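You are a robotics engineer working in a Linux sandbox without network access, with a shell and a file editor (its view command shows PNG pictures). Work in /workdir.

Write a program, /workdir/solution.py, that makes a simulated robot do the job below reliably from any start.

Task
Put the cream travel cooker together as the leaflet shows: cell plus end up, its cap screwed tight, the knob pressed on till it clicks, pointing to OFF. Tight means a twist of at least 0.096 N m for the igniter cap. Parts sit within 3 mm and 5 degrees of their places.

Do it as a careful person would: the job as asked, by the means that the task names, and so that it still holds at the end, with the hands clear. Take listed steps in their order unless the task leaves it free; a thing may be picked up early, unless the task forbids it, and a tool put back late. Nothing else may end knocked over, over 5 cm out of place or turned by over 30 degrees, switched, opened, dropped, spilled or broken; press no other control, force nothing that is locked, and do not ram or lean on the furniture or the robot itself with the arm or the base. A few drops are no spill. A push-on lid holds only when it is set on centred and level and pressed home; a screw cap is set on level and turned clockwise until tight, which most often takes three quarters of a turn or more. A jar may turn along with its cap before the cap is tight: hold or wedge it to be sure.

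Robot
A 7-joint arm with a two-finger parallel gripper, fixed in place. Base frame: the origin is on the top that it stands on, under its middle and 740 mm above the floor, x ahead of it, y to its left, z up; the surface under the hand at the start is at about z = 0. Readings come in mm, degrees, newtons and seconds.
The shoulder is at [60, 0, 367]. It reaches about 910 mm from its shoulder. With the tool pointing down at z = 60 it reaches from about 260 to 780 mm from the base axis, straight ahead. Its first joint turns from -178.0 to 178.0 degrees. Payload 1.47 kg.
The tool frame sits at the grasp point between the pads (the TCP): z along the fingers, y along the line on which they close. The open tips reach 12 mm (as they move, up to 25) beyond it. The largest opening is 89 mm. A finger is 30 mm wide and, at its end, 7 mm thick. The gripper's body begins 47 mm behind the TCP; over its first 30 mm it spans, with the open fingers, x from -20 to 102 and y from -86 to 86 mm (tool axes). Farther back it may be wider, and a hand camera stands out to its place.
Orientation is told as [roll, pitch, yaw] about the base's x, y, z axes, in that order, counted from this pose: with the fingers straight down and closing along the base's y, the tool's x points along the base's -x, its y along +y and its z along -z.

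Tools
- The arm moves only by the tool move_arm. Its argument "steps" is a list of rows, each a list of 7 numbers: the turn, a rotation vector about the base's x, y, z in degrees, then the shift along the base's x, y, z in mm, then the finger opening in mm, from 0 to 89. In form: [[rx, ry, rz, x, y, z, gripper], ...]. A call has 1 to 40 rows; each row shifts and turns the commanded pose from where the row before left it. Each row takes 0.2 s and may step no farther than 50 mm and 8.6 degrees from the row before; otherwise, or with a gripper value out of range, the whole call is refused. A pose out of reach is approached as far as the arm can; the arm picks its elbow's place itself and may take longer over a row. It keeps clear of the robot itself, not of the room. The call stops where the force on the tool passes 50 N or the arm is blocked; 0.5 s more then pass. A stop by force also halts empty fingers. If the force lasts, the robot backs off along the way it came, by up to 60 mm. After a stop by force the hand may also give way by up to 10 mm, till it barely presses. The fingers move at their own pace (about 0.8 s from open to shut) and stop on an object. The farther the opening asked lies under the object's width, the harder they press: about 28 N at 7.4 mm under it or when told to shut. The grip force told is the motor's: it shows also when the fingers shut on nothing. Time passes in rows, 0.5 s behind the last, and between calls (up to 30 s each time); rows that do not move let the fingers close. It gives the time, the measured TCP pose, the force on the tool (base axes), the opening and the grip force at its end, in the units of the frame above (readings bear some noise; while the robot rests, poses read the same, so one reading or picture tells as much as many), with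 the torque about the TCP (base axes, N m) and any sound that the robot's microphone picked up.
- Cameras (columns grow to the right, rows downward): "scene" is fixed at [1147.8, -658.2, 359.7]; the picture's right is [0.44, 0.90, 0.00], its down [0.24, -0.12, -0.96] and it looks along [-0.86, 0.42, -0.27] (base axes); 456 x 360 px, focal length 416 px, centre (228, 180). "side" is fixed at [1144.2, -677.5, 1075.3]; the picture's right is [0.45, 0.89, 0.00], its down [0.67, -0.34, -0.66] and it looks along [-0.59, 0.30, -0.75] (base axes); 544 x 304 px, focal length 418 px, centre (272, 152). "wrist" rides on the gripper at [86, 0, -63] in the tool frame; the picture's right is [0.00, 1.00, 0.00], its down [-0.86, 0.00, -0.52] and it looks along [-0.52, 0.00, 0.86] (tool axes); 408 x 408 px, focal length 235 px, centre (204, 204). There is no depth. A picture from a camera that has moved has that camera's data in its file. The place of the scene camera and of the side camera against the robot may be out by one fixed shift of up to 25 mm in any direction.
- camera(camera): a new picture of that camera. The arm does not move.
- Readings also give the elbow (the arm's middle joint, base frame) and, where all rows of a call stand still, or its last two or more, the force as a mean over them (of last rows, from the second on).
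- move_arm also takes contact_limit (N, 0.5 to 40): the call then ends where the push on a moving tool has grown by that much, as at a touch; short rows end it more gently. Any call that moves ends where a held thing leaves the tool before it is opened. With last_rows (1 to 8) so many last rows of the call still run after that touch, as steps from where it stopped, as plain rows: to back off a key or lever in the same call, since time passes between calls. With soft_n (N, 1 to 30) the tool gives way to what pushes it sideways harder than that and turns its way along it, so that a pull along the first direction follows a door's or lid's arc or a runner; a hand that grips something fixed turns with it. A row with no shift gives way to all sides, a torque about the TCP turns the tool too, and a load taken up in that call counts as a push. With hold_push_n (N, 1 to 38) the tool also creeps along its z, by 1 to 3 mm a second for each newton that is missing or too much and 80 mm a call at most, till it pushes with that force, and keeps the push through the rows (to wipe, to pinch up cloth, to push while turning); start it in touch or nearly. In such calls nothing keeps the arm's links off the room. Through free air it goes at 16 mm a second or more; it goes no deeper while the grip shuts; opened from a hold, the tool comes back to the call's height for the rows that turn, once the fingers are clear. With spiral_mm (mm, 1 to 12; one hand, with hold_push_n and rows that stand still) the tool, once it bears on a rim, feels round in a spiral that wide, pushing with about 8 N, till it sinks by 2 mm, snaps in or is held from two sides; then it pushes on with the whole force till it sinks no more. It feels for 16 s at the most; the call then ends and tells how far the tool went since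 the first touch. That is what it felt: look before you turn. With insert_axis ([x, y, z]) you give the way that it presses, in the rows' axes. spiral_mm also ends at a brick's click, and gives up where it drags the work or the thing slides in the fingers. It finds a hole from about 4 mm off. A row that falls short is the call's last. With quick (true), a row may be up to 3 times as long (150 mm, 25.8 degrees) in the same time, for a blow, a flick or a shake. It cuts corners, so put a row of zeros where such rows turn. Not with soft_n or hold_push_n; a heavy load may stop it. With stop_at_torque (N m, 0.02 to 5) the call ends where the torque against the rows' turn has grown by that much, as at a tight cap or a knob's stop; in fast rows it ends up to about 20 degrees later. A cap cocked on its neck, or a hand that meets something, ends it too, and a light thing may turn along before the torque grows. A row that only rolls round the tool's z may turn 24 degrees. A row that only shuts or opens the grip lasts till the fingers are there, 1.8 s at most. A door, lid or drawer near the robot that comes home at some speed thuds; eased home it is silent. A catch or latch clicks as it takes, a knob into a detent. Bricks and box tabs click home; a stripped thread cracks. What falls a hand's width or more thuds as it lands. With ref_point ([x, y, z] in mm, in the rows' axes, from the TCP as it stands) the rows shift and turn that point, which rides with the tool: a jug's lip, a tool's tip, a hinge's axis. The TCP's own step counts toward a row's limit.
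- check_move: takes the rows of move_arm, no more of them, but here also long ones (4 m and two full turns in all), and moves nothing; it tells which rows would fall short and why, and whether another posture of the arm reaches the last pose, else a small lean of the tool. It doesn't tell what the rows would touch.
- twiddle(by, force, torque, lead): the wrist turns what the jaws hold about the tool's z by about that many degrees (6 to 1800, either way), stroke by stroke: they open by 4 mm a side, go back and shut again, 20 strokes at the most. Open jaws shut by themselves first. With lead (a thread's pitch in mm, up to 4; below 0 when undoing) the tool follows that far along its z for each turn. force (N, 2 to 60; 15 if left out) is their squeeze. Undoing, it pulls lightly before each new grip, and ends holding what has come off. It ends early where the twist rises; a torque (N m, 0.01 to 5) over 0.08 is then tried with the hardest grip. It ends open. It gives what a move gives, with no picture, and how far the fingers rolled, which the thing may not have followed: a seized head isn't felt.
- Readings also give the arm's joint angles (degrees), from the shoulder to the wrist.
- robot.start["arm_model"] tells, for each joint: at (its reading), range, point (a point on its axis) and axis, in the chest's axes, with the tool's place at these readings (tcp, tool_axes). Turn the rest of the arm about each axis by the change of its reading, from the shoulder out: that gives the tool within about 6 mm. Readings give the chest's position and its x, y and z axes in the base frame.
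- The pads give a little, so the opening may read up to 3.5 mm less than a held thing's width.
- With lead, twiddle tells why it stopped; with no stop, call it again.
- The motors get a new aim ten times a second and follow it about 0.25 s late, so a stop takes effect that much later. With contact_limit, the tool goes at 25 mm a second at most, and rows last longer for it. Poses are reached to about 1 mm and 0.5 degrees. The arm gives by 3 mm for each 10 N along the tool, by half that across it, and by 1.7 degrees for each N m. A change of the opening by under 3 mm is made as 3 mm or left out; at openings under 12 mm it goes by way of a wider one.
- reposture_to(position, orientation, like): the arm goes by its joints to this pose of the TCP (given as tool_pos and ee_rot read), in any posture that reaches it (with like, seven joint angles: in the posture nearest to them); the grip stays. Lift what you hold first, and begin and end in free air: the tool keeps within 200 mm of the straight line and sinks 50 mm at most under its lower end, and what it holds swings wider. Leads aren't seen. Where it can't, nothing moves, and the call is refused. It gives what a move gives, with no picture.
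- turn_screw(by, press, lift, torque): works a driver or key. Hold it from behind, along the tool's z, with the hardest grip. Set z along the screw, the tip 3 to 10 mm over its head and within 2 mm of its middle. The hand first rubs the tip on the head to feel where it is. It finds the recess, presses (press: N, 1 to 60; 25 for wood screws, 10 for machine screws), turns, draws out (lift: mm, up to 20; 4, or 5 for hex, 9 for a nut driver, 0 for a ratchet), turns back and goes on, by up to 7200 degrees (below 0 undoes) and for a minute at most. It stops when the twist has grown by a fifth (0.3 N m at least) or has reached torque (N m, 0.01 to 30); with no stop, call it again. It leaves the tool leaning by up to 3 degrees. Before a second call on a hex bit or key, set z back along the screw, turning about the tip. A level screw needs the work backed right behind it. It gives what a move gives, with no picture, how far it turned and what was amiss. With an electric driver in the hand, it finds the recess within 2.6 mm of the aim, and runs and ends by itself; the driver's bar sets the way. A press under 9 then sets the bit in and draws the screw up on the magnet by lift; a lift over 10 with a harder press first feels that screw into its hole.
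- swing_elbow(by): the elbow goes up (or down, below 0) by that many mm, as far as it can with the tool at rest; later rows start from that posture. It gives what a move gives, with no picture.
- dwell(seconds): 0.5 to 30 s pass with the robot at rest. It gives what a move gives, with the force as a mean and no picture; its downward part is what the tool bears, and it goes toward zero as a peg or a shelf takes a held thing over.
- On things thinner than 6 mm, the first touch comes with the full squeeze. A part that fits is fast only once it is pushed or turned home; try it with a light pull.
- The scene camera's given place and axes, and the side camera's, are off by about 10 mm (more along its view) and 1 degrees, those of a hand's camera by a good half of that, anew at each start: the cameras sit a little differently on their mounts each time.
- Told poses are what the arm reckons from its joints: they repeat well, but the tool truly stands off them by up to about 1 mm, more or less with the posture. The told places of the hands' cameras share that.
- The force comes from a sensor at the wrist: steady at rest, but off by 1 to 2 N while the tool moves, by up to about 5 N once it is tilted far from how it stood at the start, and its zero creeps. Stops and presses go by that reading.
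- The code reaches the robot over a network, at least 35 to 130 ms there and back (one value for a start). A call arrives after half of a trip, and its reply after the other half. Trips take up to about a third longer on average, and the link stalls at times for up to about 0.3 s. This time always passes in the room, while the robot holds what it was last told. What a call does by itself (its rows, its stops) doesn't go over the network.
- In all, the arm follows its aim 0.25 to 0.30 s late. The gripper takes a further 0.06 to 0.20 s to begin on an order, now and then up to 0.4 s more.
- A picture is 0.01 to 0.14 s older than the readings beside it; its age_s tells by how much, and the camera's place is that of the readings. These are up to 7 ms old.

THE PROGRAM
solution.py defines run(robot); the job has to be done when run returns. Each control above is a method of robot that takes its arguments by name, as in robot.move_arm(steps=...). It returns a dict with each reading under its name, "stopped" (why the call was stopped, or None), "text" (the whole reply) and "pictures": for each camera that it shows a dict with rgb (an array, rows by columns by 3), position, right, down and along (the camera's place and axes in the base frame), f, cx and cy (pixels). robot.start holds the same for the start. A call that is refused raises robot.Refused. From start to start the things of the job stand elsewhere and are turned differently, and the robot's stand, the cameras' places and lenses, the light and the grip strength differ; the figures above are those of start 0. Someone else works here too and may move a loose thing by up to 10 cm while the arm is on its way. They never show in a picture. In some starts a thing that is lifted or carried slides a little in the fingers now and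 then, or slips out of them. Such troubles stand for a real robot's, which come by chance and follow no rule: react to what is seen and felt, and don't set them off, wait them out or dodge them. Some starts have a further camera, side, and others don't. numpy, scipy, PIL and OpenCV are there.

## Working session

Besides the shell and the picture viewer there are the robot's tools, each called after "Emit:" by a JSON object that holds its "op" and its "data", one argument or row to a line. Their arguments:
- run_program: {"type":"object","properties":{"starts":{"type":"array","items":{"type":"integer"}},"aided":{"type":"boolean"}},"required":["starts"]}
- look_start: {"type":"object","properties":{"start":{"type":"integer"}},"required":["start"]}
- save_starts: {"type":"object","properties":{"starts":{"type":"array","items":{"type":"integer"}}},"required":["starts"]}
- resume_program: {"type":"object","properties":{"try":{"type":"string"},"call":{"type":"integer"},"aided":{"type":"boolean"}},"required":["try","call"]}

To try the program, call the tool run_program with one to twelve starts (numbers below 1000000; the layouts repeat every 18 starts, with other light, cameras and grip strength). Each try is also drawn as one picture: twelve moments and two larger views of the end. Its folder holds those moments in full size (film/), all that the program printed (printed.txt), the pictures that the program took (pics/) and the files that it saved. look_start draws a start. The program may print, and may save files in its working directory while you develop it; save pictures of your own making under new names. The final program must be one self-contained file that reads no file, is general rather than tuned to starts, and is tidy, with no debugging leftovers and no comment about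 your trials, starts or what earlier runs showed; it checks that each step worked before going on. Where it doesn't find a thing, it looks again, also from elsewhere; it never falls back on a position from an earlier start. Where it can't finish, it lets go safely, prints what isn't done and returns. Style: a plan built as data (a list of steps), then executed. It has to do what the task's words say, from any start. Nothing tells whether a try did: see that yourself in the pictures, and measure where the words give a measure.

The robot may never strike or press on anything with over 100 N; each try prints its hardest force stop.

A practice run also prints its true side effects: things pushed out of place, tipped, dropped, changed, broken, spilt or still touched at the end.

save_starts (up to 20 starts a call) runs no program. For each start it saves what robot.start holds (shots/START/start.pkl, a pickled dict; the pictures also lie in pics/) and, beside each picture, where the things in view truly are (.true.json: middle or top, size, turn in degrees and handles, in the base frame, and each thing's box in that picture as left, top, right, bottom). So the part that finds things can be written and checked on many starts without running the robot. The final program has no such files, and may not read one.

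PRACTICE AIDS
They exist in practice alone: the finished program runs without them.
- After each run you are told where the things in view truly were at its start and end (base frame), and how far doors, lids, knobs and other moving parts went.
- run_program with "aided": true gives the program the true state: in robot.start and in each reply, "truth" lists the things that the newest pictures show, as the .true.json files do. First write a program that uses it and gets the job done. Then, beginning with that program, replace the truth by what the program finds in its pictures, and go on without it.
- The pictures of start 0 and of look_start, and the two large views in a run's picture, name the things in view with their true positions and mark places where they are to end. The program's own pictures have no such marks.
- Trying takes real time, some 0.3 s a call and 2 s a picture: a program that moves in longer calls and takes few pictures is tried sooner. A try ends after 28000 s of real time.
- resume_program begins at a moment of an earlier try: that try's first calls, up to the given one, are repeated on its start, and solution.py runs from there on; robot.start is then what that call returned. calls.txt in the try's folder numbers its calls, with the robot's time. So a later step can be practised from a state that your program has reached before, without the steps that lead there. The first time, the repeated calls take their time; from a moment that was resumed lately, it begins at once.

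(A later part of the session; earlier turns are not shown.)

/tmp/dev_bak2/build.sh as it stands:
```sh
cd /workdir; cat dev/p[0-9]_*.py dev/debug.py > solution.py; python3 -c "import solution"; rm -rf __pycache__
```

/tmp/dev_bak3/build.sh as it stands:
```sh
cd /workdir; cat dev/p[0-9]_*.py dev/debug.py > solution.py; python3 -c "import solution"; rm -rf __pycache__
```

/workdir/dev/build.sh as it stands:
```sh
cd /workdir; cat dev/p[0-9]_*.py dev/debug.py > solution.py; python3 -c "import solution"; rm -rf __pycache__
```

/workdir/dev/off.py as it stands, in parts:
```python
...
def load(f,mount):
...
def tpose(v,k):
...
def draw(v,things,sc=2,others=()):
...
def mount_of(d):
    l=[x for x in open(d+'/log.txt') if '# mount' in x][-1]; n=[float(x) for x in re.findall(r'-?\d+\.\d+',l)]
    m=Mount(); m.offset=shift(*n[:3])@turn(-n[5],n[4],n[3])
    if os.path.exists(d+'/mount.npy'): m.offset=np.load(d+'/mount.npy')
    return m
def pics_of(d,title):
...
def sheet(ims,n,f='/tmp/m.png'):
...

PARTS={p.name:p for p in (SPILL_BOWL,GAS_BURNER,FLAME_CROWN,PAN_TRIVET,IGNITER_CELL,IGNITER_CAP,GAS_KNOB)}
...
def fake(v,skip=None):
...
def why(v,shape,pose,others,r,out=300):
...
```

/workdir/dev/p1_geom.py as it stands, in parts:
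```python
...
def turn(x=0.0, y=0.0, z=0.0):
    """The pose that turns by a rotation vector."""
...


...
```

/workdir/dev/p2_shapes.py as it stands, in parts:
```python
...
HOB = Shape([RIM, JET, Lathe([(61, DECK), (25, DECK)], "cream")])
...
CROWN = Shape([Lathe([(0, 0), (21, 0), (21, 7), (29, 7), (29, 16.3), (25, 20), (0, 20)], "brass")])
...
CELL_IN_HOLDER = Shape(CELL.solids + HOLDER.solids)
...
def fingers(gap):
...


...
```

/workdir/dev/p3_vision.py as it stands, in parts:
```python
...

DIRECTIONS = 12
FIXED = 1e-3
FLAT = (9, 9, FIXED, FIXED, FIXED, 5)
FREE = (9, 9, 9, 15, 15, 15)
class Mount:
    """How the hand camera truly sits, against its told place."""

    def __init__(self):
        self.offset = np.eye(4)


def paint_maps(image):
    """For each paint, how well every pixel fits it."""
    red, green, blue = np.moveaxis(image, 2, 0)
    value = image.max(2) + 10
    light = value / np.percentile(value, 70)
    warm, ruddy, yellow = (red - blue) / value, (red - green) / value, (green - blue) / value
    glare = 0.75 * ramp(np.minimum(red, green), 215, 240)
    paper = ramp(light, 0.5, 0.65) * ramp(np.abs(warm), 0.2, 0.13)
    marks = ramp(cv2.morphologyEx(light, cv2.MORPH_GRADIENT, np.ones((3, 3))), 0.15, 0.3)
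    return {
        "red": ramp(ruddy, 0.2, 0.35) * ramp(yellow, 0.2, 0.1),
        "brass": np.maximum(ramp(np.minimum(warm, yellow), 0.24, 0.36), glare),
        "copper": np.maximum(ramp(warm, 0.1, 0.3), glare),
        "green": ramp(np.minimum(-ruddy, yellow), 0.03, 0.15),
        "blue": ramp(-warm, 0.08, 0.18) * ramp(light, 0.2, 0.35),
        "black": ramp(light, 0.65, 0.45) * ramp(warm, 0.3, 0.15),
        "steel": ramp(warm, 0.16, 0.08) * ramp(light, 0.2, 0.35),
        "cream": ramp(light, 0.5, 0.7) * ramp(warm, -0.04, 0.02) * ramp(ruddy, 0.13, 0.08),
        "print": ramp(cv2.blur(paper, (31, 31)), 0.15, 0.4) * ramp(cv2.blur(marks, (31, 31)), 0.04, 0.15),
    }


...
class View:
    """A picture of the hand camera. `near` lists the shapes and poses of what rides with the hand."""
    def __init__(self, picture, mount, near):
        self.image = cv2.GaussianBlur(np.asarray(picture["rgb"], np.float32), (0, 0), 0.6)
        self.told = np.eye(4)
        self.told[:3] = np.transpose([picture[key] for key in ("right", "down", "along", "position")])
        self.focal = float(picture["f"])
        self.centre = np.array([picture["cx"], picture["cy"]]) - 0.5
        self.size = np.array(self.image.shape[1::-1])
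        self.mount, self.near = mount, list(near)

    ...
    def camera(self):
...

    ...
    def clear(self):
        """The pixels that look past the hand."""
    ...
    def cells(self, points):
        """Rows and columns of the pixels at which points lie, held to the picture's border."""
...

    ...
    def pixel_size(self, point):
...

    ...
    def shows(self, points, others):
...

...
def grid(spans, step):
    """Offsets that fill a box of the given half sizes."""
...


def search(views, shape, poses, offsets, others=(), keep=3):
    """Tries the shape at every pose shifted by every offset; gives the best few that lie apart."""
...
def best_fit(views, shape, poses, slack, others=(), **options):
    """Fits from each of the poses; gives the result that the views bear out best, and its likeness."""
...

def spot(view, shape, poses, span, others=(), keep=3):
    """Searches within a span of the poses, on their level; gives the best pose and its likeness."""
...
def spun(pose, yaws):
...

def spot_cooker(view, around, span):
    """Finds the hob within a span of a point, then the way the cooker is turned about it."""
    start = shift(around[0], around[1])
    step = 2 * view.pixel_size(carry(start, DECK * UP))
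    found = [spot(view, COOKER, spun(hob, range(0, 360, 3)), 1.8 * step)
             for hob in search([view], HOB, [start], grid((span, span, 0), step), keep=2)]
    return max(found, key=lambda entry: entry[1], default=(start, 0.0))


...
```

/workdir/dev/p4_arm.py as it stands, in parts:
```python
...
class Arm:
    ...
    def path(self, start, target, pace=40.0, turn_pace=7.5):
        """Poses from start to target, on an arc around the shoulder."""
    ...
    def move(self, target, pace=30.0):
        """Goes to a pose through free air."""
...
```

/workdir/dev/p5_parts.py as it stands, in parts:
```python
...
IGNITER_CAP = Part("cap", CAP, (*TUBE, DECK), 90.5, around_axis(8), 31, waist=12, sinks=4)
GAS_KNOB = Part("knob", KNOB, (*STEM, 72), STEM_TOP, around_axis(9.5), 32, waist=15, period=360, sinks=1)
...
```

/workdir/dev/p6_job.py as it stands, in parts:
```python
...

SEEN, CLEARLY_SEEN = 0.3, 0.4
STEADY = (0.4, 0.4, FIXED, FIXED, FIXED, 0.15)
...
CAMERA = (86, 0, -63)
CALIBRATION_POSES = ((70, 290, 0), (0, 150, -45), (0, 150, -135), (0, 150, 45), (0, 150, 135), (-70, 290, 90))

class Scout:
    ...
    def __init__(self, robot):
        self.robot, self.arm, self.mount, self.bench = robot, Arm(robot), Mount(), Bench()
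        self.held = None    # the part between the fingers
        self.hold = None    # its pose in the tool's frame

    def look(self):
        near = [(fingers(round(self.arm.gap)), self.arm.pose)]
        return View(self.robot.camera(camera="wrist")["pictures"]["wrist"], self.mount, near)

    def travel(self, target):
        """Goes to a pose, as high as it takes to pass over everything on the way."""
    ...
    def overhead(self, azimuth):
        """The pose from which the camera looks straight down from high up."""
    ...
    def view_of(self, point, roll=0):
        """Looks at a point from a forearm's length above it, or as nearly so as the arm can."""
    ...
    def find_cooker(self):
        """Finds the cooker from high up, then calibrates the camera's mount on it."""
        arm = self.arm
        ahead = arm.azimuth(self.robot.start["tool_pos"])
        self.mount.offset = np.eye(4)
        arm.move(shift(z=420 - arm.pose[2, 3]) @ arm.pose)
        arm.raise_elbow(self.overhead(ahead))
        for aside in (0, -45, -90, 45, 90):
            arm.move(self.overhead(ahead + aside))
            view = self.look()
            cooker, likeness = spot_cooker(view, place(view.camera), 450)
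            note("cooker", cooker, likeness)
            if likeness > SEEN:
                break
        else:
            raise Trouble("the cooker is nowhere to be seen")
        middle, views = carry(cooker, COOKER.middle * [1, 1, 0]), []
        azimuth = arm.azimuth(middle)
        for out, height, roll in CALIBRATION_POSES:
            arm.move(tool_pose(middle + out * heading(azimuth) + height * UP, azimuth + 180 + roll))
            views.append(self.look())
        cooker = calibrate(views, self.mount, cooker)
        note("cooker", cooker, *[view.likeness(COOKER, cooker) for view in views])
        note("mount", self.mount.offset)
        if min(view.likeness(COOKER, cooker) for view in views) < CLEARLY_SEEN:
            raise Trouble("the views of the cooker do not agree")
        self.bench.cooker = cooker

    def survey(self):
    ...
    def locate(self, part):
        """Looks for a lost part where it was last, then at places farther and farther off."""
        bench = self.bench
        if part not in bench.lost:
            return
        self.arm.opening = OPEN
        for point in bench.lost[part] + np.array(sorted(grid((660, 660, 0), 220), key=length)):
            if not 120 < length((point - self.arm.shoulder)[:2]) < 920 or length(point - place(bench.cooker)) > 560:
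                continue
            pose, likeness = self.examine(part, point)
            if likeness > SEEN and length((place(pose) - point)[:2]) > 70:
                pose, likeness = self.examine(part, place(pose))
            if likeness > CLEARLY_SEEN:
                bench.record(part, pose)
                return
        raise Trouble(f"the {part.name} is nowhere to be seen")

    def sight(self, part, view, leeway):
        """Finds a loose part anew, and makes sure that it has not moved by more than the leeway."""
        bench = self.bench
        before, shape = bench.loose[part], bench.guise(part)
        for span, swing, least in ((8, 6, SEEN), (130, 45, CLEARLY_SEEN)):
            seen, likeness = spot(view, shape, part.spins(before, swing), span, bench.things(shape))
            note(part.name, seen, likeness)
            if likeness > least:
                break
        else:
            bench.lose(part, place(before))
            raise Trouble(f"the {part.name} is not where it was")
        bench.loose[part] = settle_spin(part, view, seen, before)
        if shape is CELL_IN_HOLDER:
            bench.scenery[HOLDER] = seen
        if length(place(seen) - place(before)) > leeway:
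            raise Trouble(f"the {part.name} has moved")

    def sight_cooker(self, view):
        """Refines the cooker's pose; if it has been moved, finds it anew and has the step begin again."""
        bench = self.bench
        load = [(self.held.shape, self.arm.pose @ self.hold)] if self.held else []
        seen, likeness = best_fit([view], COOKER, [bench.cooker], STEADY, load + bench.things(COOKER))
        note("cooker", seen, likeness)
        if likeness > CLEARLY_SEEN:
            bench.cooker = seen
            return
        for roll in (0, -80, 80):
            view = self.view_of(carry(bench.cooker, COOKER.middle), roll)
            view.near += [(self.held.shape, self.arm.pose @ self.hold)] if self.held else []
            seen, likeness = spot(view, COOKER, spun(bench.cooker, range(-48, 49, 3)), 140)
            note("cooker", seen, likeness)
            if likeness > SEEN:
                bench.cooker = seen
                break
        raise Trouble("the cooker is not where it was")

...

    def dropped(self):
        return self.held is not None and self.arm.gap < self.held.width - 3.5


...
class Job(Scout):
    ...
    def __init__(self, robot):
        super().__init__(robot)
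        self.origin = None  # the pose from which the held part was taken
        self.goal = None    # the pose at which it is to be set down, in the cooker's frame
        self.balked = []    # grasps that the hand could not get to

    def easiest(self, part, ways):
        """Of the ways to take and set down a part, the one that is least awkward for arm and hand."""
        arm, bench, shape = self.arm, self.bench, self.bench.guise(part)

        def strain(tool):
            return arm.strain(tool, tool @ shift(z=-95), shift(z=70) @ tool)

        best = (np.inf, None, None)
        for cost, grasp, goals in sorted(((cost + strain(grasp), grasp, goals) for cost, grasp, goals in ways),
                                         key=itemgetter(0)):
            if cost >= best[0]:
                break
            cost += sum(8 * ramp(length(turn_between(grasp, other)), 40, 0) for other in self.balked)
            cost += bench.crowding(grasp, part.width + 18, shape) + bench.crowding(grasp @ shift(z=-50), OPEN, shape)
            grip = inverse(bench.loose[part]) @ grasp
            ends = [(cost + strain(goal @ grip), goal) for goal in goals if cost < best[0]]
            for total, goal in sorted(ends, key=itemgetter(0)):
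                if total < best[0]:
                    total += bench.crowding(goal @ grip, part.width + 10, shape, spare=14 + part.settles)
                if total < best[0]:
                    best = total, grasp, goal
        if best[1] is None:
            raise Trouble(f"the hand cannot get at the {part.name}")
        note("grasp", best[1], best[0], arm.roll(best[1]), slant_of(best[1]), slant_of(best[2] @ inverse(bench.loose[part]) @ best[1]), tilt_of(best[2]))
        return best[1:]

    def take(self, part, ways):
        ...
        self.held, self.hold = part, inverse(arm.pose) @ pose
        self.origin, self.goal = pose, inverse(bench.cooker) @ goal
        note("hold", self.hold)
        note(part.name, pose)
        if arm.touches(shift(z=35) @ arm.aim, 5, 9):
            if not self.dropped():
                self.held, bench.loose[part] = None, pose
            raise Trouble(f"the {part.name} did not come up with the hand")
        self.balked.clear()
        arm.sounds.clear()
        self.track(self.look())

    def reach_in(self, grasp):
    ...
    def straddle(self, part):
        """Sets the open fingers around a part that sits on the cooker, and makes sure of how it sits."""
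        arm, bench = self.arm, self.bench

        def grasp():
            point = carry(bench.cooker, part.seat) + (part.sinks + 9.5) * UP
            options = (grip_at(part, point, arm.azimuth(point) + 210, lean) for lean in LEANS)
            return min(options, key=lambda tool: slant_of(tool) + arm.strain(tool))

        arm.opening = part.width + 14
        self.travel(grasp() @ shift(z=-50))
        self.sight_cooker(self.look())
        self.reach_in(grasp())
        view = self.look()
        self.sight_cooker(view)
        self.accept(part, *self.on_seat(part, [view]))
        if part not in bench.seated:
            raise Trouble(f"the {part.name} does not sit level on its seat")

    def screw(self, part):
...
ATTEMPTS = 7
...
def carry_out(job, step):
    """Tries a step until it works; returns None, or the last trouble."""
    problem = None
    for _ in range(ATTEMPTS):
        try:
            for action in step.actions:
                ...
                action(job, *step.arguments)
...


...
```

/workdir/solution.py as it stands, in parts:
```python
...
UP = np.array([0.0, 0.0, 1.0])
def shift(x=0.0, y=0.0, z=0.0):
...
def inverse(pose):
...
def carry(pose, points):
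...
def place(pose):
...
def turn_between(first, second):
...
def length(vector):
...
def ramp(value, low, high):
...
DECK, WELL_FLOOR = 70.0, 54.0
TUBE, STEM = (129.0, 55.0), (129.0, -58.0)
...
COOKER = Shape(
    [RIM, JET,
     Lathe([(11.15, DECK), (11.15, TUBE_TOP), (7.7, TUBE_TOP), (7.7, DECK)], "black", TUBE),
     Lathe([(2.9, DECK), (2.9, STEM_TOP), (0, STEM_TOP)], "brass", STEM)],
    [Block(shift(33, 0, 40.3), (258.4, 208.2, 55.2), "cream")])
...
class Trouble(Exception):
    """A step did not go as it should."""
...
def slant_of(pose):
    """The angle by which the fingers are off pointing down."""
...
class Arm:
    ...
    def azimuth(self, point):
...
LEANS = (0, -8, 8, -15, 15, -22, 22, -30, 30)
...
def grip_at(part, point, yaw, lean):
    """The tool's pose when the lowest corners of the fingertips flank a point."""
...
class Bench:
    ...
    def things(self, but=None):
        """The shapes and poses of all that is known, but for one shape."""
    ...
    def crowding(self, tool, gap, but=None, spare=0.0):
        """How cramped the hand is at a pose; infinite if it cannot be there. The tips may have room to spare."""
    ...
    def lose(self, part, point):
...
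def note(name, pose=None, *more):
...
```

```bash
cd /workdir; cat > /tmp/sub.py <<'E'
def sub(f,a,b,n=1):
    f='/workdir/dev/'+f; s=open(f).read(); assert s.count(a)>=1,(f,a); assert n==0 or s.count(a)==n,(f,a,s.count(a)); open(f,'w').write(s.replace(a,b))
E
python3 - <<'E'
exec(open('/tmp/sub.py').read())
f='p3_vision.py'
sub(f,'''0.75 * ramp(np.minimum(red, green), 215, 240)''','''0.75 * ramp(np.minimum(red, green) / image.max(), 0.85, 0.93) * ramp(light, 1, 1.15)''')
f='p6_job.py'
sub(f,'''        self.held = None    # the part between the fingers
        self.hold = None    # its pose in the tool's frame
''','''        self.held = None                # the part between the fingers
        self.hold = None                # its pose in the tool's frame
        self.balked = []                # tool poses from which a part could not be seen or got at
        self.unmoved = CLEARLY_SEEN     # the likeness that shows the cooker to be where it was
''')
sub(f,'''        self.balked = []    # grasps that the hand could not get to
''','')
sub(f,'''            bench.lose(part, place(before))
            raise Trouble(f"the {part.name} is not where it was")''','''            bench.lose(part, place(before))
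            self.balked.append(self.arm.pose)
            raise Trouble(f"the {part.name} is not where it was")''')
sub(f,'''        if likeness > CLEARLY_SEEN:
            bench.cooker = seen
            return
        for roll in (0, -80, 80):
            view = self.view_of(carry(bench.cooker, COOKER.middle), roll)
            view.near += [(self.held.shape, self.arm.pose @ self.hold)] if self.held else []
            seen, likeness = spot(view, COOKER, spun(bench.cooker, range(-48, 49, 3)), 140)
            note("cooker", seen, likeness)
            if likeness > SEEN:
                bench.cooker = seen
                break
        raise Trouble("the cooker is not where it was")
''','''        if likeness > self.unmoved:
            bench.cooker = seen
            return
        for roll in (0, -80, 80):
            view = self.view_of(carry(bench.cooker, COOKER.middle), roll)
            view.near += self.load()
            seen, anew = spot(view, COOKER, spun(bench.cooker, range(-48, 49, 3)), 140)
            note("cooker", seen, anew)
            if anew > SEEN:
                if length(carry(seen, (*TUBE, DECK)) - carry(bench.cooker, (*TUBE, DECK))) < 2:
                    self.unmoved = likeness - 0.05
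                bench.cooker = seen
                break
        raise Trouble("the cooker had to be found anew")
''')
sub(f,'''        load = [(self.held.shape, self.arm.pose @ self.hold)] if self.held else []
        seen, likeness = best_fit([view], COOKER, [bench.cooker], STEADY, load + bench.things(COOKER))''','''        seen, likeness = best_fit([view], COOKER, [bench.cooker], STEADY, self.load() + bench.things(COOKER))''')
sub(f,'''    def dropped(self):
''','''    def load(self):
        return [(self.held.shape, self.arm.pose @ self.hold)] if self.held else []

    def dropped(self):
''')
sub(f,'''            cost += sum(8 * ramp(length(turn_between(grasp, other)), 40, 0) for other in self.balked)
''','''            cost += self.misgivings(grasp)
''')
sub(f,'''    def easiest(self, part, ways):''','''    def misgivings(self, tool):
        """The cost of coming at a part much as the hand has done in vain."""
        return sum(8 * ramp(length(turn_between(tool, other)), 40, 0) for other in self.balked)

    def easiest(self, part, ways):''')
sub(f,'''        self.balked.clear()
        arm.sounds.clear()''','''        arm.sounds.clear()''')
sub(f,'''    problem = None
    for _ in range(ATTEMPTS):''','''    problem = None
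    job.balked.clear()
    for _ in range(ATTEMPTS):''')
sub(f,'''        arm, bench = self.arm, self.bench

        def grasp():
            point = carry(bench.cooker, part.seat) + (part.sinks + 9.5) * UP
            options = (grip_at(part, point, arm.azimuth(point) + 210, lean) for lean in LEANS)
            return min(options, key=lambda tool: slant_of(tool) + arm.strain(tool))

        arm.opening = part.width + 14
        self.travel(grasp() @ shift(z=-50))
        self.sight_cooker(self.look())
        self.reach_in(grasp())
''','''        arm, bench = self.arm, self.bench
        arm.opening = part.width + 14
        point = carry(bench.cooker, part.seat) + (part.sinks + 9.5) * UP
        options = (grip_at(part, point, arm.azimuth(point) + 180 + roll, lean)
                   for roll, lean in product((30, 70, 110), LEANS))
        grasp = inverse(bench.cooker) @ min(options, key=lambda tool: (
            slant_of(tool) + arm.strain(tool) + self.misgivings(tool) + bench.crowding(tool, arm.opening, part.shape)))
        self.travel(bench.cooker @ grasp @ shift(z=-50))
        self.sight_cooker(self.look())
        self.reach_in(bench.cooker @ grasp)
''')
sub(f,'''        if part not in bench.seated:
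            raise Trouble(f"the {part.name} does not sit level''','''        if part not in bench.seated:
            self.balked.append(arm.pose)
            raise Trouble(f"the {part.name} does not sit level''')
sub(f,'''        self.unmoved = CLEARLY_SEEN     #''','''        self.unmoved = 0.36             #''')
E
sh dev/build.sh; grep -n "def test\|^def run" solution.py
```

```text
1501:def run(robot):
1545:def run(robot):
```

```bash
cd /workdir; python3 - <<'E'
exec(open('/tmp/sub.py').read())
f='p6_job.py'
sub(f,'''        self.unmoved = 0.36             #''','''        self.unmoved = UNMOVED          #''')
sub(f,'''SEEN, CLEARLY_SEEN = 0.3, 0.4''','''SEEN, UNMOVED, CLEARLY_SEEN = 0.3, 0.36, 0.4''')
sub(f,'''    job.balked.clear()
''','''    job.balked, job.unmoved = [], UNMOVED
''')
E
sh dev/build.sh; cat > /tmp/a.py <<'E'
exec(open('/workdir/dev/off.py').read())
for d in ['runs/015_start3','runs/015_start11']:
    m=mount_of(d); out=[]
    for n,sh in (('cell',CELL_IN_HOLDER),('crown',CROWN)):
      for f,a in pics_of(d,'find the parts')[-1:]+pics_of(d,n)[:3]:
        v=load(f,m)
        j=fake(v); others=j.bench.things(sh)
        seen,l=spot(v,sh,[tpose(v,n)],130,others); out.append('%s %.2f e%.0f'%(n,l,length(place(seen)-place(tpose(v,n)))))
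    print(d,out)
for d in sorted(glob.glob('runs/015*')+glob.glob('runs/014_start[04578]')):
    v=load(pics_of(d,'knob')[-1][0],mount_of(d)); j=fake(v); arm,bench=j.arm,j.bench
    for part in (IGNITER_CAP,GAS_KNOB):
        point = carry(bench.cooker, part.seat) + (part.sinks + 9.5) * UP
        o=sorted((round(slant_of(t)+arm.strain(t)+bench.crowding(t,part.width+14,part.shape),1),r,l) for r,l in product((30,70,110),LEANS) for t in [grip_at(part, point, arm.azimuth(point) + 180 + r, l)])
        print(d,part.name,[(float(a),b,c) for a,b,c in o[:4]])
E
python3 /tmp/a.py
```

```text
runs/015_start3 ['cell 0.36 e2', 'cell 0.39 e2', 'cell 0.46 e1', 'cell 0.53 e2', 'crown 0.51 e0', 'crown 0.44 e0', 'crown 0.47 e0', 'crown 0.71 e0']
runs/015_start11 ['cell 0.56 e2', 'cell 0.46 e2', 'cell 0.51 e2', 'cell 0.54 e2', 'crown 0.68 e2', 'crown 0.64 e2', 'crown 0.66 e1', 'crown 0.74 e1']
runs/014_start0 cap [(0.1, 30, 0), (0.6, 70, 0), (1.5, 110, 0), (8.1, 30, -8)]
runs/014_start0 knob [(0.1, 30, 0), (0.6, 70, 0), (1.5, 110, 0), (8.1, 30, -8)]
runs/014_start4 cap [(0.1, 30, 0), (0.6, 70, 0), (1.5, 110, 0), (8.1, 30, -8)]
runs/014_start4 knob [(0.1, 30, 0), (0.6, 70, 0), (1.5, 110, 0), (8.1, 30, -8)]
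runs/014_start5 cap [(0.1, 30, 0), (0.6, 70, 0), (1.5, 110, 0), (8.1, 30, -8)]
runs/014_start5 knob [(0.2, 30, 0), (0.6, 70, 0), (1.5, 110, 0), (8.1, 30, -8)]
runs/014_start7 cap [(0.1, 30, 0), (0.6, 70, 0), (1.5, 110, 0), (8.1, 30, -8)]
runs/014_start7 knob [(0.1, 30, 0), (0.6, 70, 0), (1.5, 110, 0), (8.1, 30, 8)]
runs/014_start8 cap [(0.1, 30, 0), (0.6, 70, 0), (1.5, 110, 0), (8.1, 30, -8)]
runs/014_start8 knob [(0.1, 30, 0), (0.6, 70, 0), (1.5, 110, 0), (8.1, 30, 8)]
runs/015_start11 cap [(0.1, 30, 0), (0.6, 70, 0), (1.5, 110, 0), (8.1, 30, -8)]
runs/015_start11 knob [(0.1, 30, 0), (0.6, 70, 0), (1.5, 110, 0), (8.1, 30, 8)]
runs/015_start12 cap [(0.1, 30, 0), (0.6, 70, 0), (1.5, 110, 0), (8.1, 30, -8)]
runs/015_start12 knob [(0.1, 30, 0), (0.6, 70, 0), (1.5, 110, 0), (8.1, 30, 8)]
runs/015_start13 cap [(0.1, 30, 0), (0.6, 70, 0), (1.5, 110, 0), (8.1, 30, -8)]
runs/015_start13 knob [(0.1, 30, 0), (0.6, 70, 0), (1.5, 110, 0), (8.1, 30, 8)]
runs/015_start3 cap [(0.1, 30, 0), (0.6, 70, 0), (1.5, 110, 0), (8.1, 30, -8)]
runs/015_start3 knob [(0.9, 30, 0), (1.4, 70, 0), (2.3, 110, 0), (8.1, 30, 8)]
runs/015_start6 cap [(0.1, 30, 0), (0.6, 70, 0), (1.5, 110, 0), (8.1, 30, -8)]
runs/015_start6 knob [(0.1, 30, 0), (0.6, 70, 0), (1.5, 110, 0), (8.1, 30, -8)]
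runs/015_start9 cap [(0.1, 30, 0), (0.6, 70, 0), (1.5, 110, 0), (8.1, 30, -8)]
runs/015_start9 knob [(0.1, 30, 0), (0.6, 70, 0), (1.5, 110, 0), (8.1, 30, 8)]
```

```bash
cd /workdir; cat > /tmp/a.py <<'E'
exec(open('/workdir/dev/off.py').read())
for d in sorted(glob.glob('runs/015*')+glob.glob('runs/014_start*')):
    m=mount_of(d); out=[]; tr=[]
    for f,a in pics_of(d,'find the cooker')[1:]+pics_of(d,'knob')[-2:]:
        v=load(f,m); c=tpose(v,'cooker'); P=carry(c,grid((120,95,0),10)+[33,0,70]); P=P[np.hypot(*carry(inverse(c),P).T[:2])>90]; P=P[v.shows(P,[])]
        col=np.median(v.image[v.cells(P)],axis=0); out.append((100*col[[0,2]]/col[1]).round().astype(int).tolist())
    for f,a in pics_of(d,'find the parts')[-1:]+pics_of(d,'cell')[:2]:
        v=load(f,m); t=v.truth['second draining tray']; c=shift(*t['centre'][:2])@turn(z=t['yaw']); P=carry(c,grid((100,100,0),10)+[0,0,4]); P=P[v.shows(P,[])]
        col=np.median(v.image[v.cells(P)],axis=0); tr.append((100*col[[0,2]]/col[1]).round().astype(int).tolist())
    print(d[5:],out,'tray',tr)
E
python3 /tmp/a.py
```

```text
014_start0 [[98, 92], [98, 92], [98, 93], [98, 93], [98, 92], [99, 93], [98, 92], [100, 90], [101, 91]] tray [[86, 106], [82, 112], [82, 112]]
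014_start3 [[96, 98], [95, 96], [96, 96], [95, 96], [96, 96], [95, 96]] tray [[82, 113]]
014_start4 [[102, 89], [102, 89], [103, 89], [103, 89], [102, 88], [102, 89], [106, 88], [104, 87]] tray [[89, 104], [86, 108], [86, 108]]
014_start5 [[100, 93], [100, 91], [100, 91], [100, 92], [100, 91], [100, 91], [102, 90], [102, 91]] tray [[85, 107], [82, 110], [82, 110]]
014_start6 [[97, 95], [97, 94], [99, 96], [97, 93], [97, 93], [97, 93]] tray [[83, 108]]
014_start7 [[103, 94], [102, 95], [103, 94], [103, 94], [102, 94], [102, 94], [103, 93], [102, 93]] tray [[87, 108], [86, 114], [86, 114]]
014_start8 [[102, 90], [102, 90], [102, 90], [101, 90], [102, 90], [102, 90], [103, 90], [103, 90]] tray [[87, 106], [84, 109], [84, 109]]
014_start9 [[101, 92], [101, 92], [101, 92], [102, 92], [102, 92], [101, 92]] tray [[86, 109]]
015_start11 [[102, 91], [103, 91], [103, 90], [102, 90], [104, 90], [102, 90], [104, 90], [105, 90]] tray [[89, 105], [87, 109], [86, 110]]
015_start12 [[97, 93], [100, 96], [100, 100], [97, 93], [100, 96], [98, 93], [98, 92], [98, 92]] tray [[84, 106], [81, 112], [81, 112]]
015_start13 [[103, 90], [103, 90], [103, 90], [104, 90], [103, 90], [103, 90], [103, 89], [104, 90]] tray [[90, 105], [87, 109], [87, 108]]
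015_start3 [[96, 97], [95, 96], [96, 96], [95, 96], [95, 96], [96, 96], [92, 104], [98, 100]] tray [[82, 114], [79, 117], [79, 117]]
015_start6 [[97, 94], [97, 94], [99, 96], [97, 93], [97, 93], [97, 93], [98, 92], [98, 93]] tray [[82, 109], [80, 113], [80, 113]]
015_start9 [[101, 92], [101, 92], [101, 92], [101, 92], [102, 91], [101, 92], [102, 91], [103, 92]] tray [[87, 108], [83, 112], [83, 112]]
```

```bash
cd /workdir; grep -n "unmoved\|misgivings\|glare" dev/p*.py | cut -c1-150; cat > /tmp/a.py <<'E'
exec(open('/workdir/dev/off.py').read())
import json
for s in sorted(map(int,os.listdir('shots'))):
    if not os.path.exists('shots/%d/start.pkl'%s): continue
    st=pickle.load(open('shots/%d/start.pkl'%s,'rb')); out=[]
    T={}
    for f in glob.glob('shots/%d/pics/*.true.json'%s):
        o=json.load(open(f)); o=o['things'] if isinstance(o,dict) else o; T.update({t['name']:t for t in o})
    for cam,pic in st['pictures'].items():
        v=View(pic,Mount(),[]); v.truth=T; c=tpose(v,'cooker'); P=carry(c,grid((110,85,0),10)+[33,0,70]); P=P[np.hypot(*carry(inverse(c),P).T[:2])>95]; P=P[v.shows(P,[])]
        if len(P)>30:
            col=np.median(v.image[v.cells(P)],axis=0); out.append((cam,(100*col[[0,2]]/col[1]).round().astype(int).tolist(),int(col[1])))
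    print(s,out)
E
python3 /tmp/a.py
```

```text
dev/p3_vision.py:22:    glare = 0.75 * ramp(np.minimum(red, green) / image.max(), 0.85, 0.93) * ramp(light, 1, 1.15)
dev/p3_vision.py:27:        "brass": np.maximum(ramp(np.minimum(warm, yellow), 0.24, 0.36), glare),
dev/p3_vision.py:28:        "copper": np.maximum(ramp(warm, 0.1, 0.3), glare),
dev/p6_job.py:20:        self.unmoved = UNMOVED          # the likeness that shows the cooker to be where it was
dev/p6_job.py:184:        if likeness > self.unmoved:
dev/p6_job.py:194:                    self.unmoved = likeness - 0.05
dev/p6_job.py:242:    def misgivings(self, tool):
dev/p6_job.py:258:            cost += self.misgivings(grasp)
dev/p6_job.py:377:            slant_of(tool) + arm.strain(tool) + self.misgivings(tool) + bench.crowding(tool, arm.opening, part.shape)))
dev/p6_job.py:486:    job.balked, job.unmoved = [], UNMOVED
0 [('scene', [100, 92], 200), ('wrist', [98, 94], 240), ('side', [103, 88], 219)]
1 [('scene', [103, 91], 234), ('wrist', [101, 93], 220), ('side', [102, 91], 223)]
2 [('scene', [103, 92], 170), ('wrist', [97, 91], 192), ('side', [98, 91], 194)]
3 [('scene', [100, 96], 175), ('wrist', [96, 95], 176), ('side', [101, 95], 197)]
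4 [('scene', [111, 82], 173), ('wrist', [101, 90], 212), ('side', [102, 89], 213)]
5 [('scene', [101, 92], 190), ('wrist', [100, 91], 198), ('side', [102, 93], 195)]
6 [('scene', [98, 93], 212), ('wrist', [99, 96], 254), ('side', [98, 92], 224)]
7 [('scene', [101, 95], 206), ('wrist', [103, 95], 238), ('side', [101, 94], 236)]
8 [('scene', [106, 91], 198), ('wrist', [102, 90], 238), ('side', [103, 89], 199)]
9 [('scene', [99, 98], 186), ('wrist', [101, 92], 216), ('side', [100, 94], 173)]
10 [('scene', [103, 89], 188), ('wrist', [100, 89], 205), ('side', [93, 98], 216)]
11 [('scene', [100, 93], 181), ('wrist', [103, 90], 201), ('side', [104, 92], 188)]
12 [('scene', [99, 93], 218), ('wrist', [100, 97], 254), ('side', [96, 96], 218)]
13 [('scene', [104, 91], 191), ('wrist', [104, 90], 198), ('side', [103, 90], 176)]
14 [('scene', [100, 100], 254), ('wrist', [101, 98], 240), ('side', [100, 97], 213)]
15 [('scene', [88, 111], 193), ('wrist', [100, 91], 196), ('side', [104, 96], 220)]
16 [('scene', [101, 88], 182), ('wrist', [99, 92], 211), ('side', [111, 87], 202)]
17 [('scene', [100, 90], 252), ('wrist', [95, 91], 240), ('side', [97, 91], 221)]
18 [('scene', [100, 98], 253), ('wrist', [104, 91], 218), ('side', [103, 91], 215)]
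20 [('scene', [103, 89], 224), ('wrist', [102, 91], 217), ('side', [100, 96], 252)]
21 [('scene', [100, 92], 216), ('wrist', [101, 89], 205), ('side', [103, 89], 208)]
22 [('scene', [101, 93], 180), ('wrist', [98, 95], 217), ('side', [100, 94], 224)]
23 [('scene', [98, 94], 228), ('wrist', [96, 102], 42), ('side', [97, 98], 242)]
24 [('scene', [105, 91], 138), ('wrist', [111, 87], 181), ('side', [108, 87], 192)]
25 [('scene', [98, 93], 208), ('wrist', [98, 94], 198), ('side', [98, 96], 216)]
26 [('scene', [104, 88], 204), ('wrist', [103, 88], 211), ('side', [101, 91], 200)]
27 [('scene', [100, 97], 200), ('side', [103, 91], 211)]
28 [('scene', [107, 89], 236), ('side', [102, 91], 227)]
29 [('scene', [97, 98], 149), ('side', [95, 93], 207)]
30 [('scene', [102, 92], 175), ('wrist', [100, 95], 253), ('side', [99, 92], 222)]
31 [('scene', [104, 93], 217), ('wrist', [101, 91], 213), ('side', [102, 92], 221)]
32 [('scene', [99, 88], 193), ('side', [101, 90], 197)]
33 [('scene', [101, 92], 215), ('wrist', [100, 91], 254), ('side', [101, 89], 216)]
34 [('scene', [93, 104], 115), ('wrist', [97, 102], 41), ('side', [96, 102], 234)]
35 [('scene', [108, 92], 218), ('wrist', [101, 92], 237), ('side', [101, 93], 224)]
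```

```bash
cd /workdir; python3 - <<'E'
exec(open('/tmp/sub.py').read())
f='p3_vision.py'
sub(f,'''    """How the hand camera truly sits, against its told place."""

    def __init__(self):
        self.offset = np.eye(4)
''','''    """How the hand camera truly sits, against its told place, and the gains that take out its colour cast."""

    def __init__(self):
        self.offset, self.gains = np.eye(4), np.ones(3)
''')
sub(f,'''        self.image = cv2.GaussianBlur(np.asarray(picture["rgb"], np.float32), (0, 0), 0.6)
''','''        balanced = np.minimum(picture["rgb"] * mount.gains, np.max(picture["rgb"]))
        self.image = cv2.GaussianBlur(balanced.astype(np.float32), (0, 0), 0.6)
''')
sub(f,'''ramp(warm, -0.04, 0.02) * ramp(ruddy, 0.13, 0.08)''','''ramp(warm, -0.12, -0.05) * ramp(ruddy, 0.16, 0.1)''')
sub(f,'''def spot_cooker(view, around, span):''','''def white_balance(views, cooker):
    """The gains that make the cooker's deck look cream, where it is neither printed on nor overexposed."""
    deck = carry(cooker, grid((30, 90, 0), 5) + (118, 0, DECK))
    colours = np.vstack([CREAM] + [view.image[view.cells(deck[view.shows(deck, ())])] for view in views])
    colours = colours[(colours.max(1) > 110) & (colours.max(1) < 240)]
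    gains = np.median(CREAM * colours[:, 1:2] / np.maximum(colours, 1), axis=0)
    return gains / gains.min()


def spot_cooker(view, around, span):''')
sub(f,'''DIRECTIONS = 12
''','''DIRECTIONS = 12
CREAM = np.array([202.0, 200.0, 182.0])
''')
f='p6_job.py'
sub(f,'''        self.mount.offset = np.eye(4)
''','''        self.mount = Mount()
''')
sub(f,'''        self.bench.cooker = cooker
''','''        self.bench.cooker, self.mount.gains = cooker, white_balance(views, cooker)
        note("gains", None, *self.mount.gains)
''')
sub('off.py','''    if os.path.exists(d+'/mount.npy')''','''    vs=[load(f,m) for f,a in pics_of(d,'find the cooker')[-6:]]; l=[x for x in open(d+'/log.txt').read().split('# mount')[-2].splitlines() if '# cooker' in x][-1]; n=[float(x) for x in re.findall(r'-?\\d+\\.\\d+',l)]; m.gains=white_balance(vs,shift(*n[:3])@turn(z=n[3]))
    if os.path.exists(d+'/mount.npy')''')
E
sh dev/build.sh; cat > /tmp/a.py <<'E'
exec(open('/workdir/dev/off.py').read())
for d in sorted(glob.glob('runs/015_*')+glob.glob('runs/014_start[0478]')):
    m=mount_of(d); out=[]
    v=load(pics_of(d,'find the cooker')[0][0],Mount()); ls=[]
    for g in ((1,1,1),(1.1,1,.92),(.93,1,1.1)):
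        m0=Mount(); m0.gains=m.gains*g/min(m.gains*g); v=load(pics_of(d,'find the cooker')[0][0],m0); c,l=spot_cooker(v,place(v.camera),450); ls.append('%.2f e%.0f'%(l,length(place(c)-place(tpose(v,'cooker')))))
    v=load(pics_of(d,'find the parts')[-1][0],m); j=fake(v)
    for n,p in PARTS.items():
        if n=='trivet': continue
        sh=CELL_IN_HOLDER if n=='cell' else p.shape
        seen,l=spot(v,sh,[tpose(v,n)],130,j.bench.things(sh)); out.append('%s %.2f e%.0f'%(n,l,length(place(seen)-place(tpose(v,n)))))
    print(d[5:],m.gains,ls,out)
E
python3 /tmp/a.py
```

```text
014_start0 [1.05 1.02 1.  ] ['0.16 e341', '0.13 e271', '0.14 e344'] ['bowl 0.77 e1', 'burner 0.78 e1', 'crown 0.85 e1', 'cell 0.55 e1', 'cap 0.82 e1', 'knob 0.75 e2']
014_start4 [1.   1.01 1.03] ['0.54 e5', '0.36 e4', '0.49 e5'] ['bowl 0.79 e1', 'burner 0.70 e1', 'crown 0.65 e0', 'cell 0.50 e1', 'cap 0.78 e1', 'knob 0.58 e1']
014_start7 [1.02 1.03 1.  ] ['0.55 e8', '0.37 e8', '0.53 e9'] ['bowl 0.78 e2', 'burner 0.64 e2', 'crown 0.63 e2', 'cell 0.56 e2', 'cap 0.81 e2', 'knob 0.67 e2']
014_start8 [1.   1.01 1.02] ['0.58 e4', '0.35 e4', '0.56 e4'] ['bowl 0.81 e1', 'burner 0.69 e1', 'crown 0.64 e1', 'cell 0.56 e0', 'cap 0.84 e1', 'knob 0.61 e0']
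015_start11 [1.   1.02 1.02] ['0.51 e6', '0.43 e205', '0.51 e7'] ['bowl 0.81 e1', 'burner 0.67 e1', 'crown 0.68 e2', 'cell 0.56 e2', 'cap 0.72 e2', 'knob 0.62 e2']
015_start12 [1.05 1.01 1.  ] ['0.47 e8', '0.33 e8', '0.43 e8'] ['bowl 0.71 e2', 'burner 0.66 e1', 'crown 0.64 e1', 'cell 0.49 e2', 'cap 0.78 e2', 'knob 0.50 e1']
015_start13 [1.   1.02 1.03] ['0.65 e9', '0.42 e9', '0.63 e9'] ['bowl 0.81 e2', 'burner 0.67 e2', 'crown 0.68 e2', 'cell 0.56 e1', 'cap 0.83 e1', 'knob 0.64 e1']
015_start3 [1.12 1.06 1.  ] ['0.49 e11', '0.32 e11', '0.47 e11'] ['bowl 0.82 e1', 'burner 0.66 e2', 'crown 0.56 e1', 'cell 0.45 e2', 'cap 0.67 e2', 'knob 0.47 e2']
015_start6 [1.07 1.02 1.  ] ['0.42 e11', '0.29 e12', '0.39 e11'] ['bowl 0.78 e0', 'burner 0.72 e2', 'crown 0.72 e1', 'cell 0.57 e2', 'cap 0.83 e1', 'knob 0.72 e1']
015_start9 [1.   1.01 1.  ] ['0.60 e1', '0.38 e1', '0.58 e1'] ['bowl 0.79 e1', 'burner 0.63 e1', 'crown 0.70 e1', 'cell 0.48 e1', 'cap 0.76 e1', 'knob 0.57 e0']
```

```bash
cd /workdir; cat > /tmp/a.py <<'E'
exec(open('/workdir/dev/off.py').read())
ims=[]
for d,g in (('runs/015_start11',(1.1,1,.92)),('runs/014_start0',(1,1,1))):
    m=mount_of(d); m0=Mount(); m0.gains=m.gains*g/min(m.gains*g); v=load(pics_of(d,'find the cooker')[0][0],m0); c,l=spot_cooker(v,place(v.camera),450)
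    print(why(v,COOKER,c,[],150)[0],'| true',why(v,COOKER,spot(v,COOKER,[tpose(v,'cooker')],20)[0],[],150)[0]); ims.append(draw(v,[(COOKER,c)],sc=2))
sheet(ims,2)
E
python3 /tmp/a.py
```

```text
0.43 n127/307 e0.61 steel:41:0.92 brass:3:0.00 black:0:0.00 cream:28:0.50 | true 0.31 n332/377 e0.70 steel:76:0.36 brass:27:0.39 black:14:0.24 cream:49:0.76
0.16 n339/370 e0.23 steel:90:0.98 brass:28:0.00 black:9:1.00 cream:51:0.83 | true 0.48 n214/359 e0.70 steel:36:0.96 brass:12:0.09 black:13:0.69 cream:46:1.00
```

View /tmp/m.png

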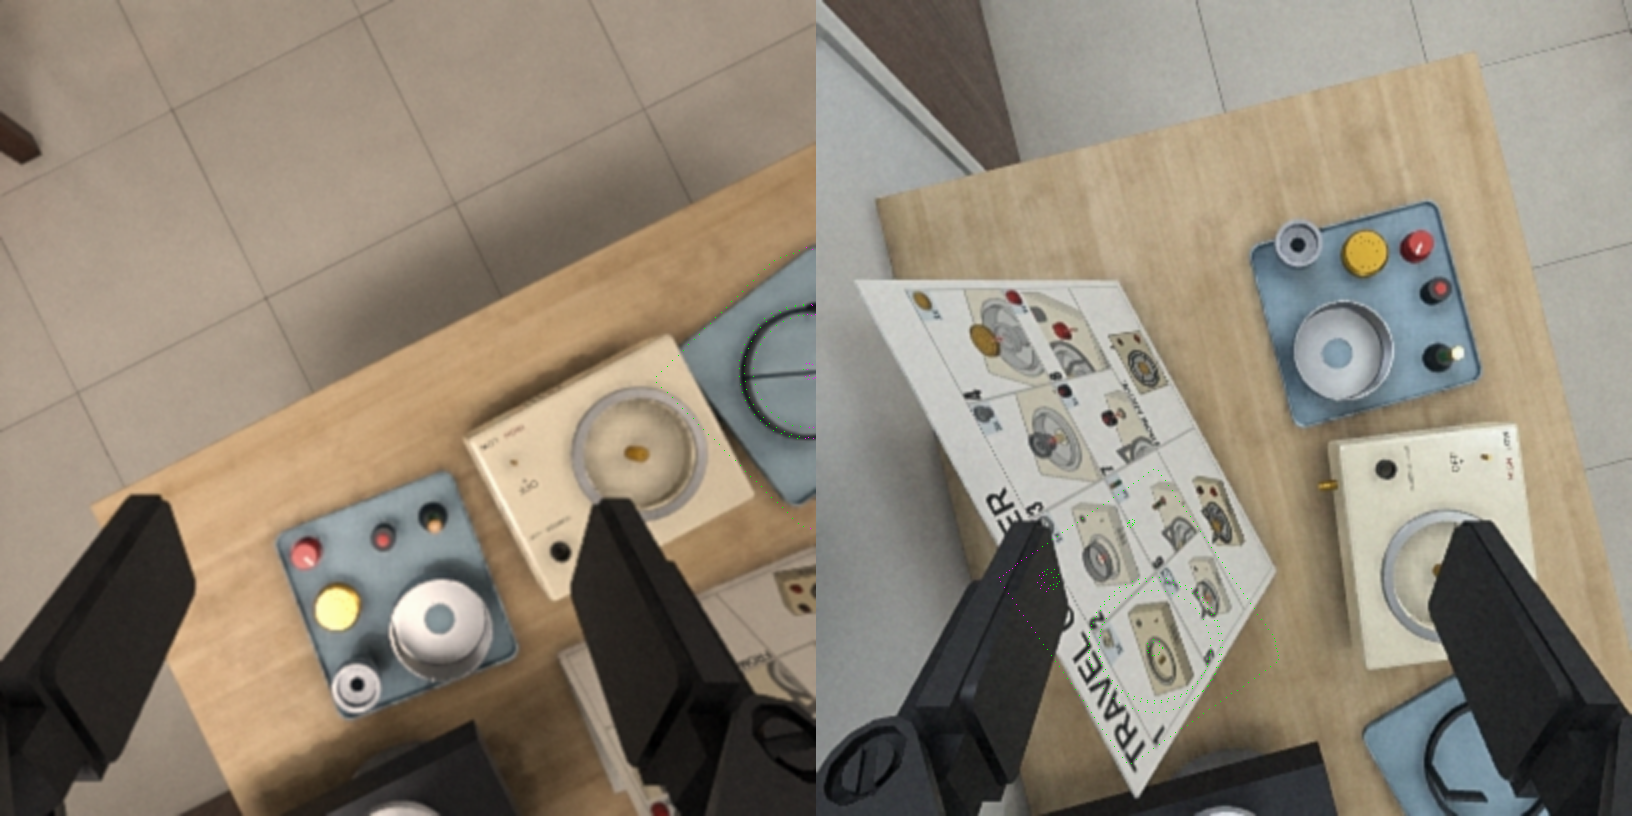

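```bash
cd /workdir; python3 - <<'E'
exec(open('/tmp/sub.py').read())
f='p3_vision.py'
sub(f,'''    def __init__(self):
        self.offset, self.gains = np.eye(4), np.ones(3)
''','''    def __init__(self, gains=(1, 1, 1)):
        self.offset, self.gains = np.eye(4), np.array(gains, float)
''')
sub(f,'''    gains = np.median(CREAM * colours[:, 1:2] / np.maximum(colours, 1), axis=0)
''','''    gains = views[0].mount.gains * np.median(CREAM * colours[:, 1:2] / np.maximum(colours, 1), axis=0)
''')
sub(f,'''ramp(warm, -0.12, -0.05) * ramp(ruddy, 0.16, 0.1)''','''ramp(warm, -0.1, -0.03) * ramp(ruddy, 0.14, 0.09)''')
sub(f,'''def spot_cooker(view, around, span):
    """Finds the hob within a span of a point, then the way the cooker is turned about it."""
    start = shift(around[0], around[1])
    step = 2 * view.pixel_size(carry(start, DECK * UP))
    found = [spot(view, COOKER, spun(hob, range(0, 360, 3)), 1.8 * step)
             for hob in search([view], HOB, [start], grid((span, span, 0), step), keep=2)]
    return max(found, key=lambda entry: entry[1], default=(start, 0.0))
''','''def spot_cooker(view):
    """Finds the hob from high up, then the way the cooker is turned about it. Most of it has to be in sight."""
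    start = shift(*place(view.camera)[:2])
    step = 2 * view.pixel_size(carry(start, DECK * UP))
    found = [spot(view, COOKER, spun(hob, range(0, 360, 3)), 1.8 * step)
             for hob in search([view], HOB, [start], grid((450, 450, 0), step))]
    return max((entry for entry in found if view.shows(carry(entry[0], COOKER.cloud), ()).mean() > 0.7),
               key=itemgetter(1), default=(start, 0.0))
''')
f='p6_job.py'
sub(f,'''        self.mount = Mount()
''','')
sub(f,'''        for aside in (0, -45, -90, 45, 90):
            arm.move(self.overhead(ahead + aside))
            view = self.look()
            cooker, likeness = spot_cooker(view, place(view.camera), 450)
            note("cooker", cooker, likeness)
            if likeness > SEEN:
''','''        for aside in (0, -25, -50, -75, -100, 25, 50, 75, 100):
            arm.move(self.overhead(ahead + aside))
            found = [(*spot_cooker(self.look(mount)), mount) for mount in map(Mount, TRIAL_GAINS)]
            cooker, likeness, self.mount = max(found, key=itemgetter(1))
            note("cooker", cooker, likeness, *[entry[1] for entry in found])
            if likeness > SEEN:
''')
sub(f,'''    def look(self):
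        near = [(fingers(round(self.arm.gap)), self.arm.pose)]
        return View(self.robot.camera(camera="wrist")["pictures"]["wrist"], self.mount, near)''','''    def look(self, mount=None):
        near = [(fingers(round(self.arm.gap)), self.arm.pose)]
        return View(self.robot.camera(camera="wrist")["pictures"]["wrist"], mount or self.mount, near)''')
sub(f,'''CALIBRATION_POSES =''','''ROUGH_GAINS = ((1, 1, 1), (1, 1.08, 1.16), (1.14, 1.07, 1))
CALIBRATION_POSES =''')
sub(f,'TRIAL_GAINS','ROUGH_GAINS')
E
sh dev/build.sh; cat > /tmp/a.py <<'E'
exec(open('/workdir/dev/off.py').read())
for d in sorted(glob.glob('runs/015_*')+glob.glob('runs/014_start[0]')):
    m=mount_of(d); ls=[]
    o=pickle.load(open(pics_of(d,'find the cooker')[0][0],'rb')); v0=load(pics_of(d,'find the cooker')[0][0],Mount())
    for g in ((1,1,1),(1.1,1,.92),(.93,1,1.1)):
        pic=dict(o['pic']); pic['rgb']=np.clip(pic['rgb']*(m.gains*g/min(m.gains*g)),0,255).astype(np.uint8)
        f=[spot_cooker(View(pic,Mount(k),v0.near)) for k in ROUGH_GAINS]
        ls.append(' '.join('%.2f/%.0f'%(l,length(place(c)-place(tpose(v0,'cooker')))) for c,l in f))
    print(d[5:],ls,flush=True)
E
time python3 /tmp/a.py
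```

```text
014_start0 ['0.16/341 0.14/344 0.12/271', '0.12/271 0.15/363 0.13/271', '0.14/344 0.17/277 0.16/341']
015_start11 ['0.50/6 0.50/7 0.39/4', '0.30/6 0.50/6 0.14/294', '0.48/7 0.39/7 0.51/6']
015_start12 ['0.47/8 0.42/8 0.38/8', '0.32/8 0.37/6 0.29/7', '0.41/8 0.34/8 0.43/7']
015_start13 ['0.65/9 0.63/9 0.50/9', '0.41/9 0.64/9 0.29/9', '0.58/9 0.47/8 0.65/9']
015_start3 ['0.49/11 0.46/11 0.41/11', '0.31/11 0.49/11 0.12/266', '0.44/11 0.31/10 0.49/11']
015_start6 ['0.41/11 0.40/12 0.34/12', '0.28/12 0.39/12 0.22/286', '0.37/11 0.29/12 0.41/12']
015_start9 ['0.60/1 0.57/1 0.48/1', '0.37/1 0.60/1 0.23/268', '0.54/1 0.42/1 0.60/1']
real	2m24.016s
user	2m21.260s
sys	0m2.944s
```

```bash
cd /workdir; python3 - <<'E'
exec(open('/tmp/sub.py').read())
sub('off.py','''    if os.path.exists(d+'/mount.npy')''','''    for x in open(d+'/log.txt'):
        if '# gains' in x: m.gains=np.array(x.split()[2:5],float)
    if os.path.exists(d+'/mount.npy')''')
E
sh dev/build.sh
```

```text
(no output)
```

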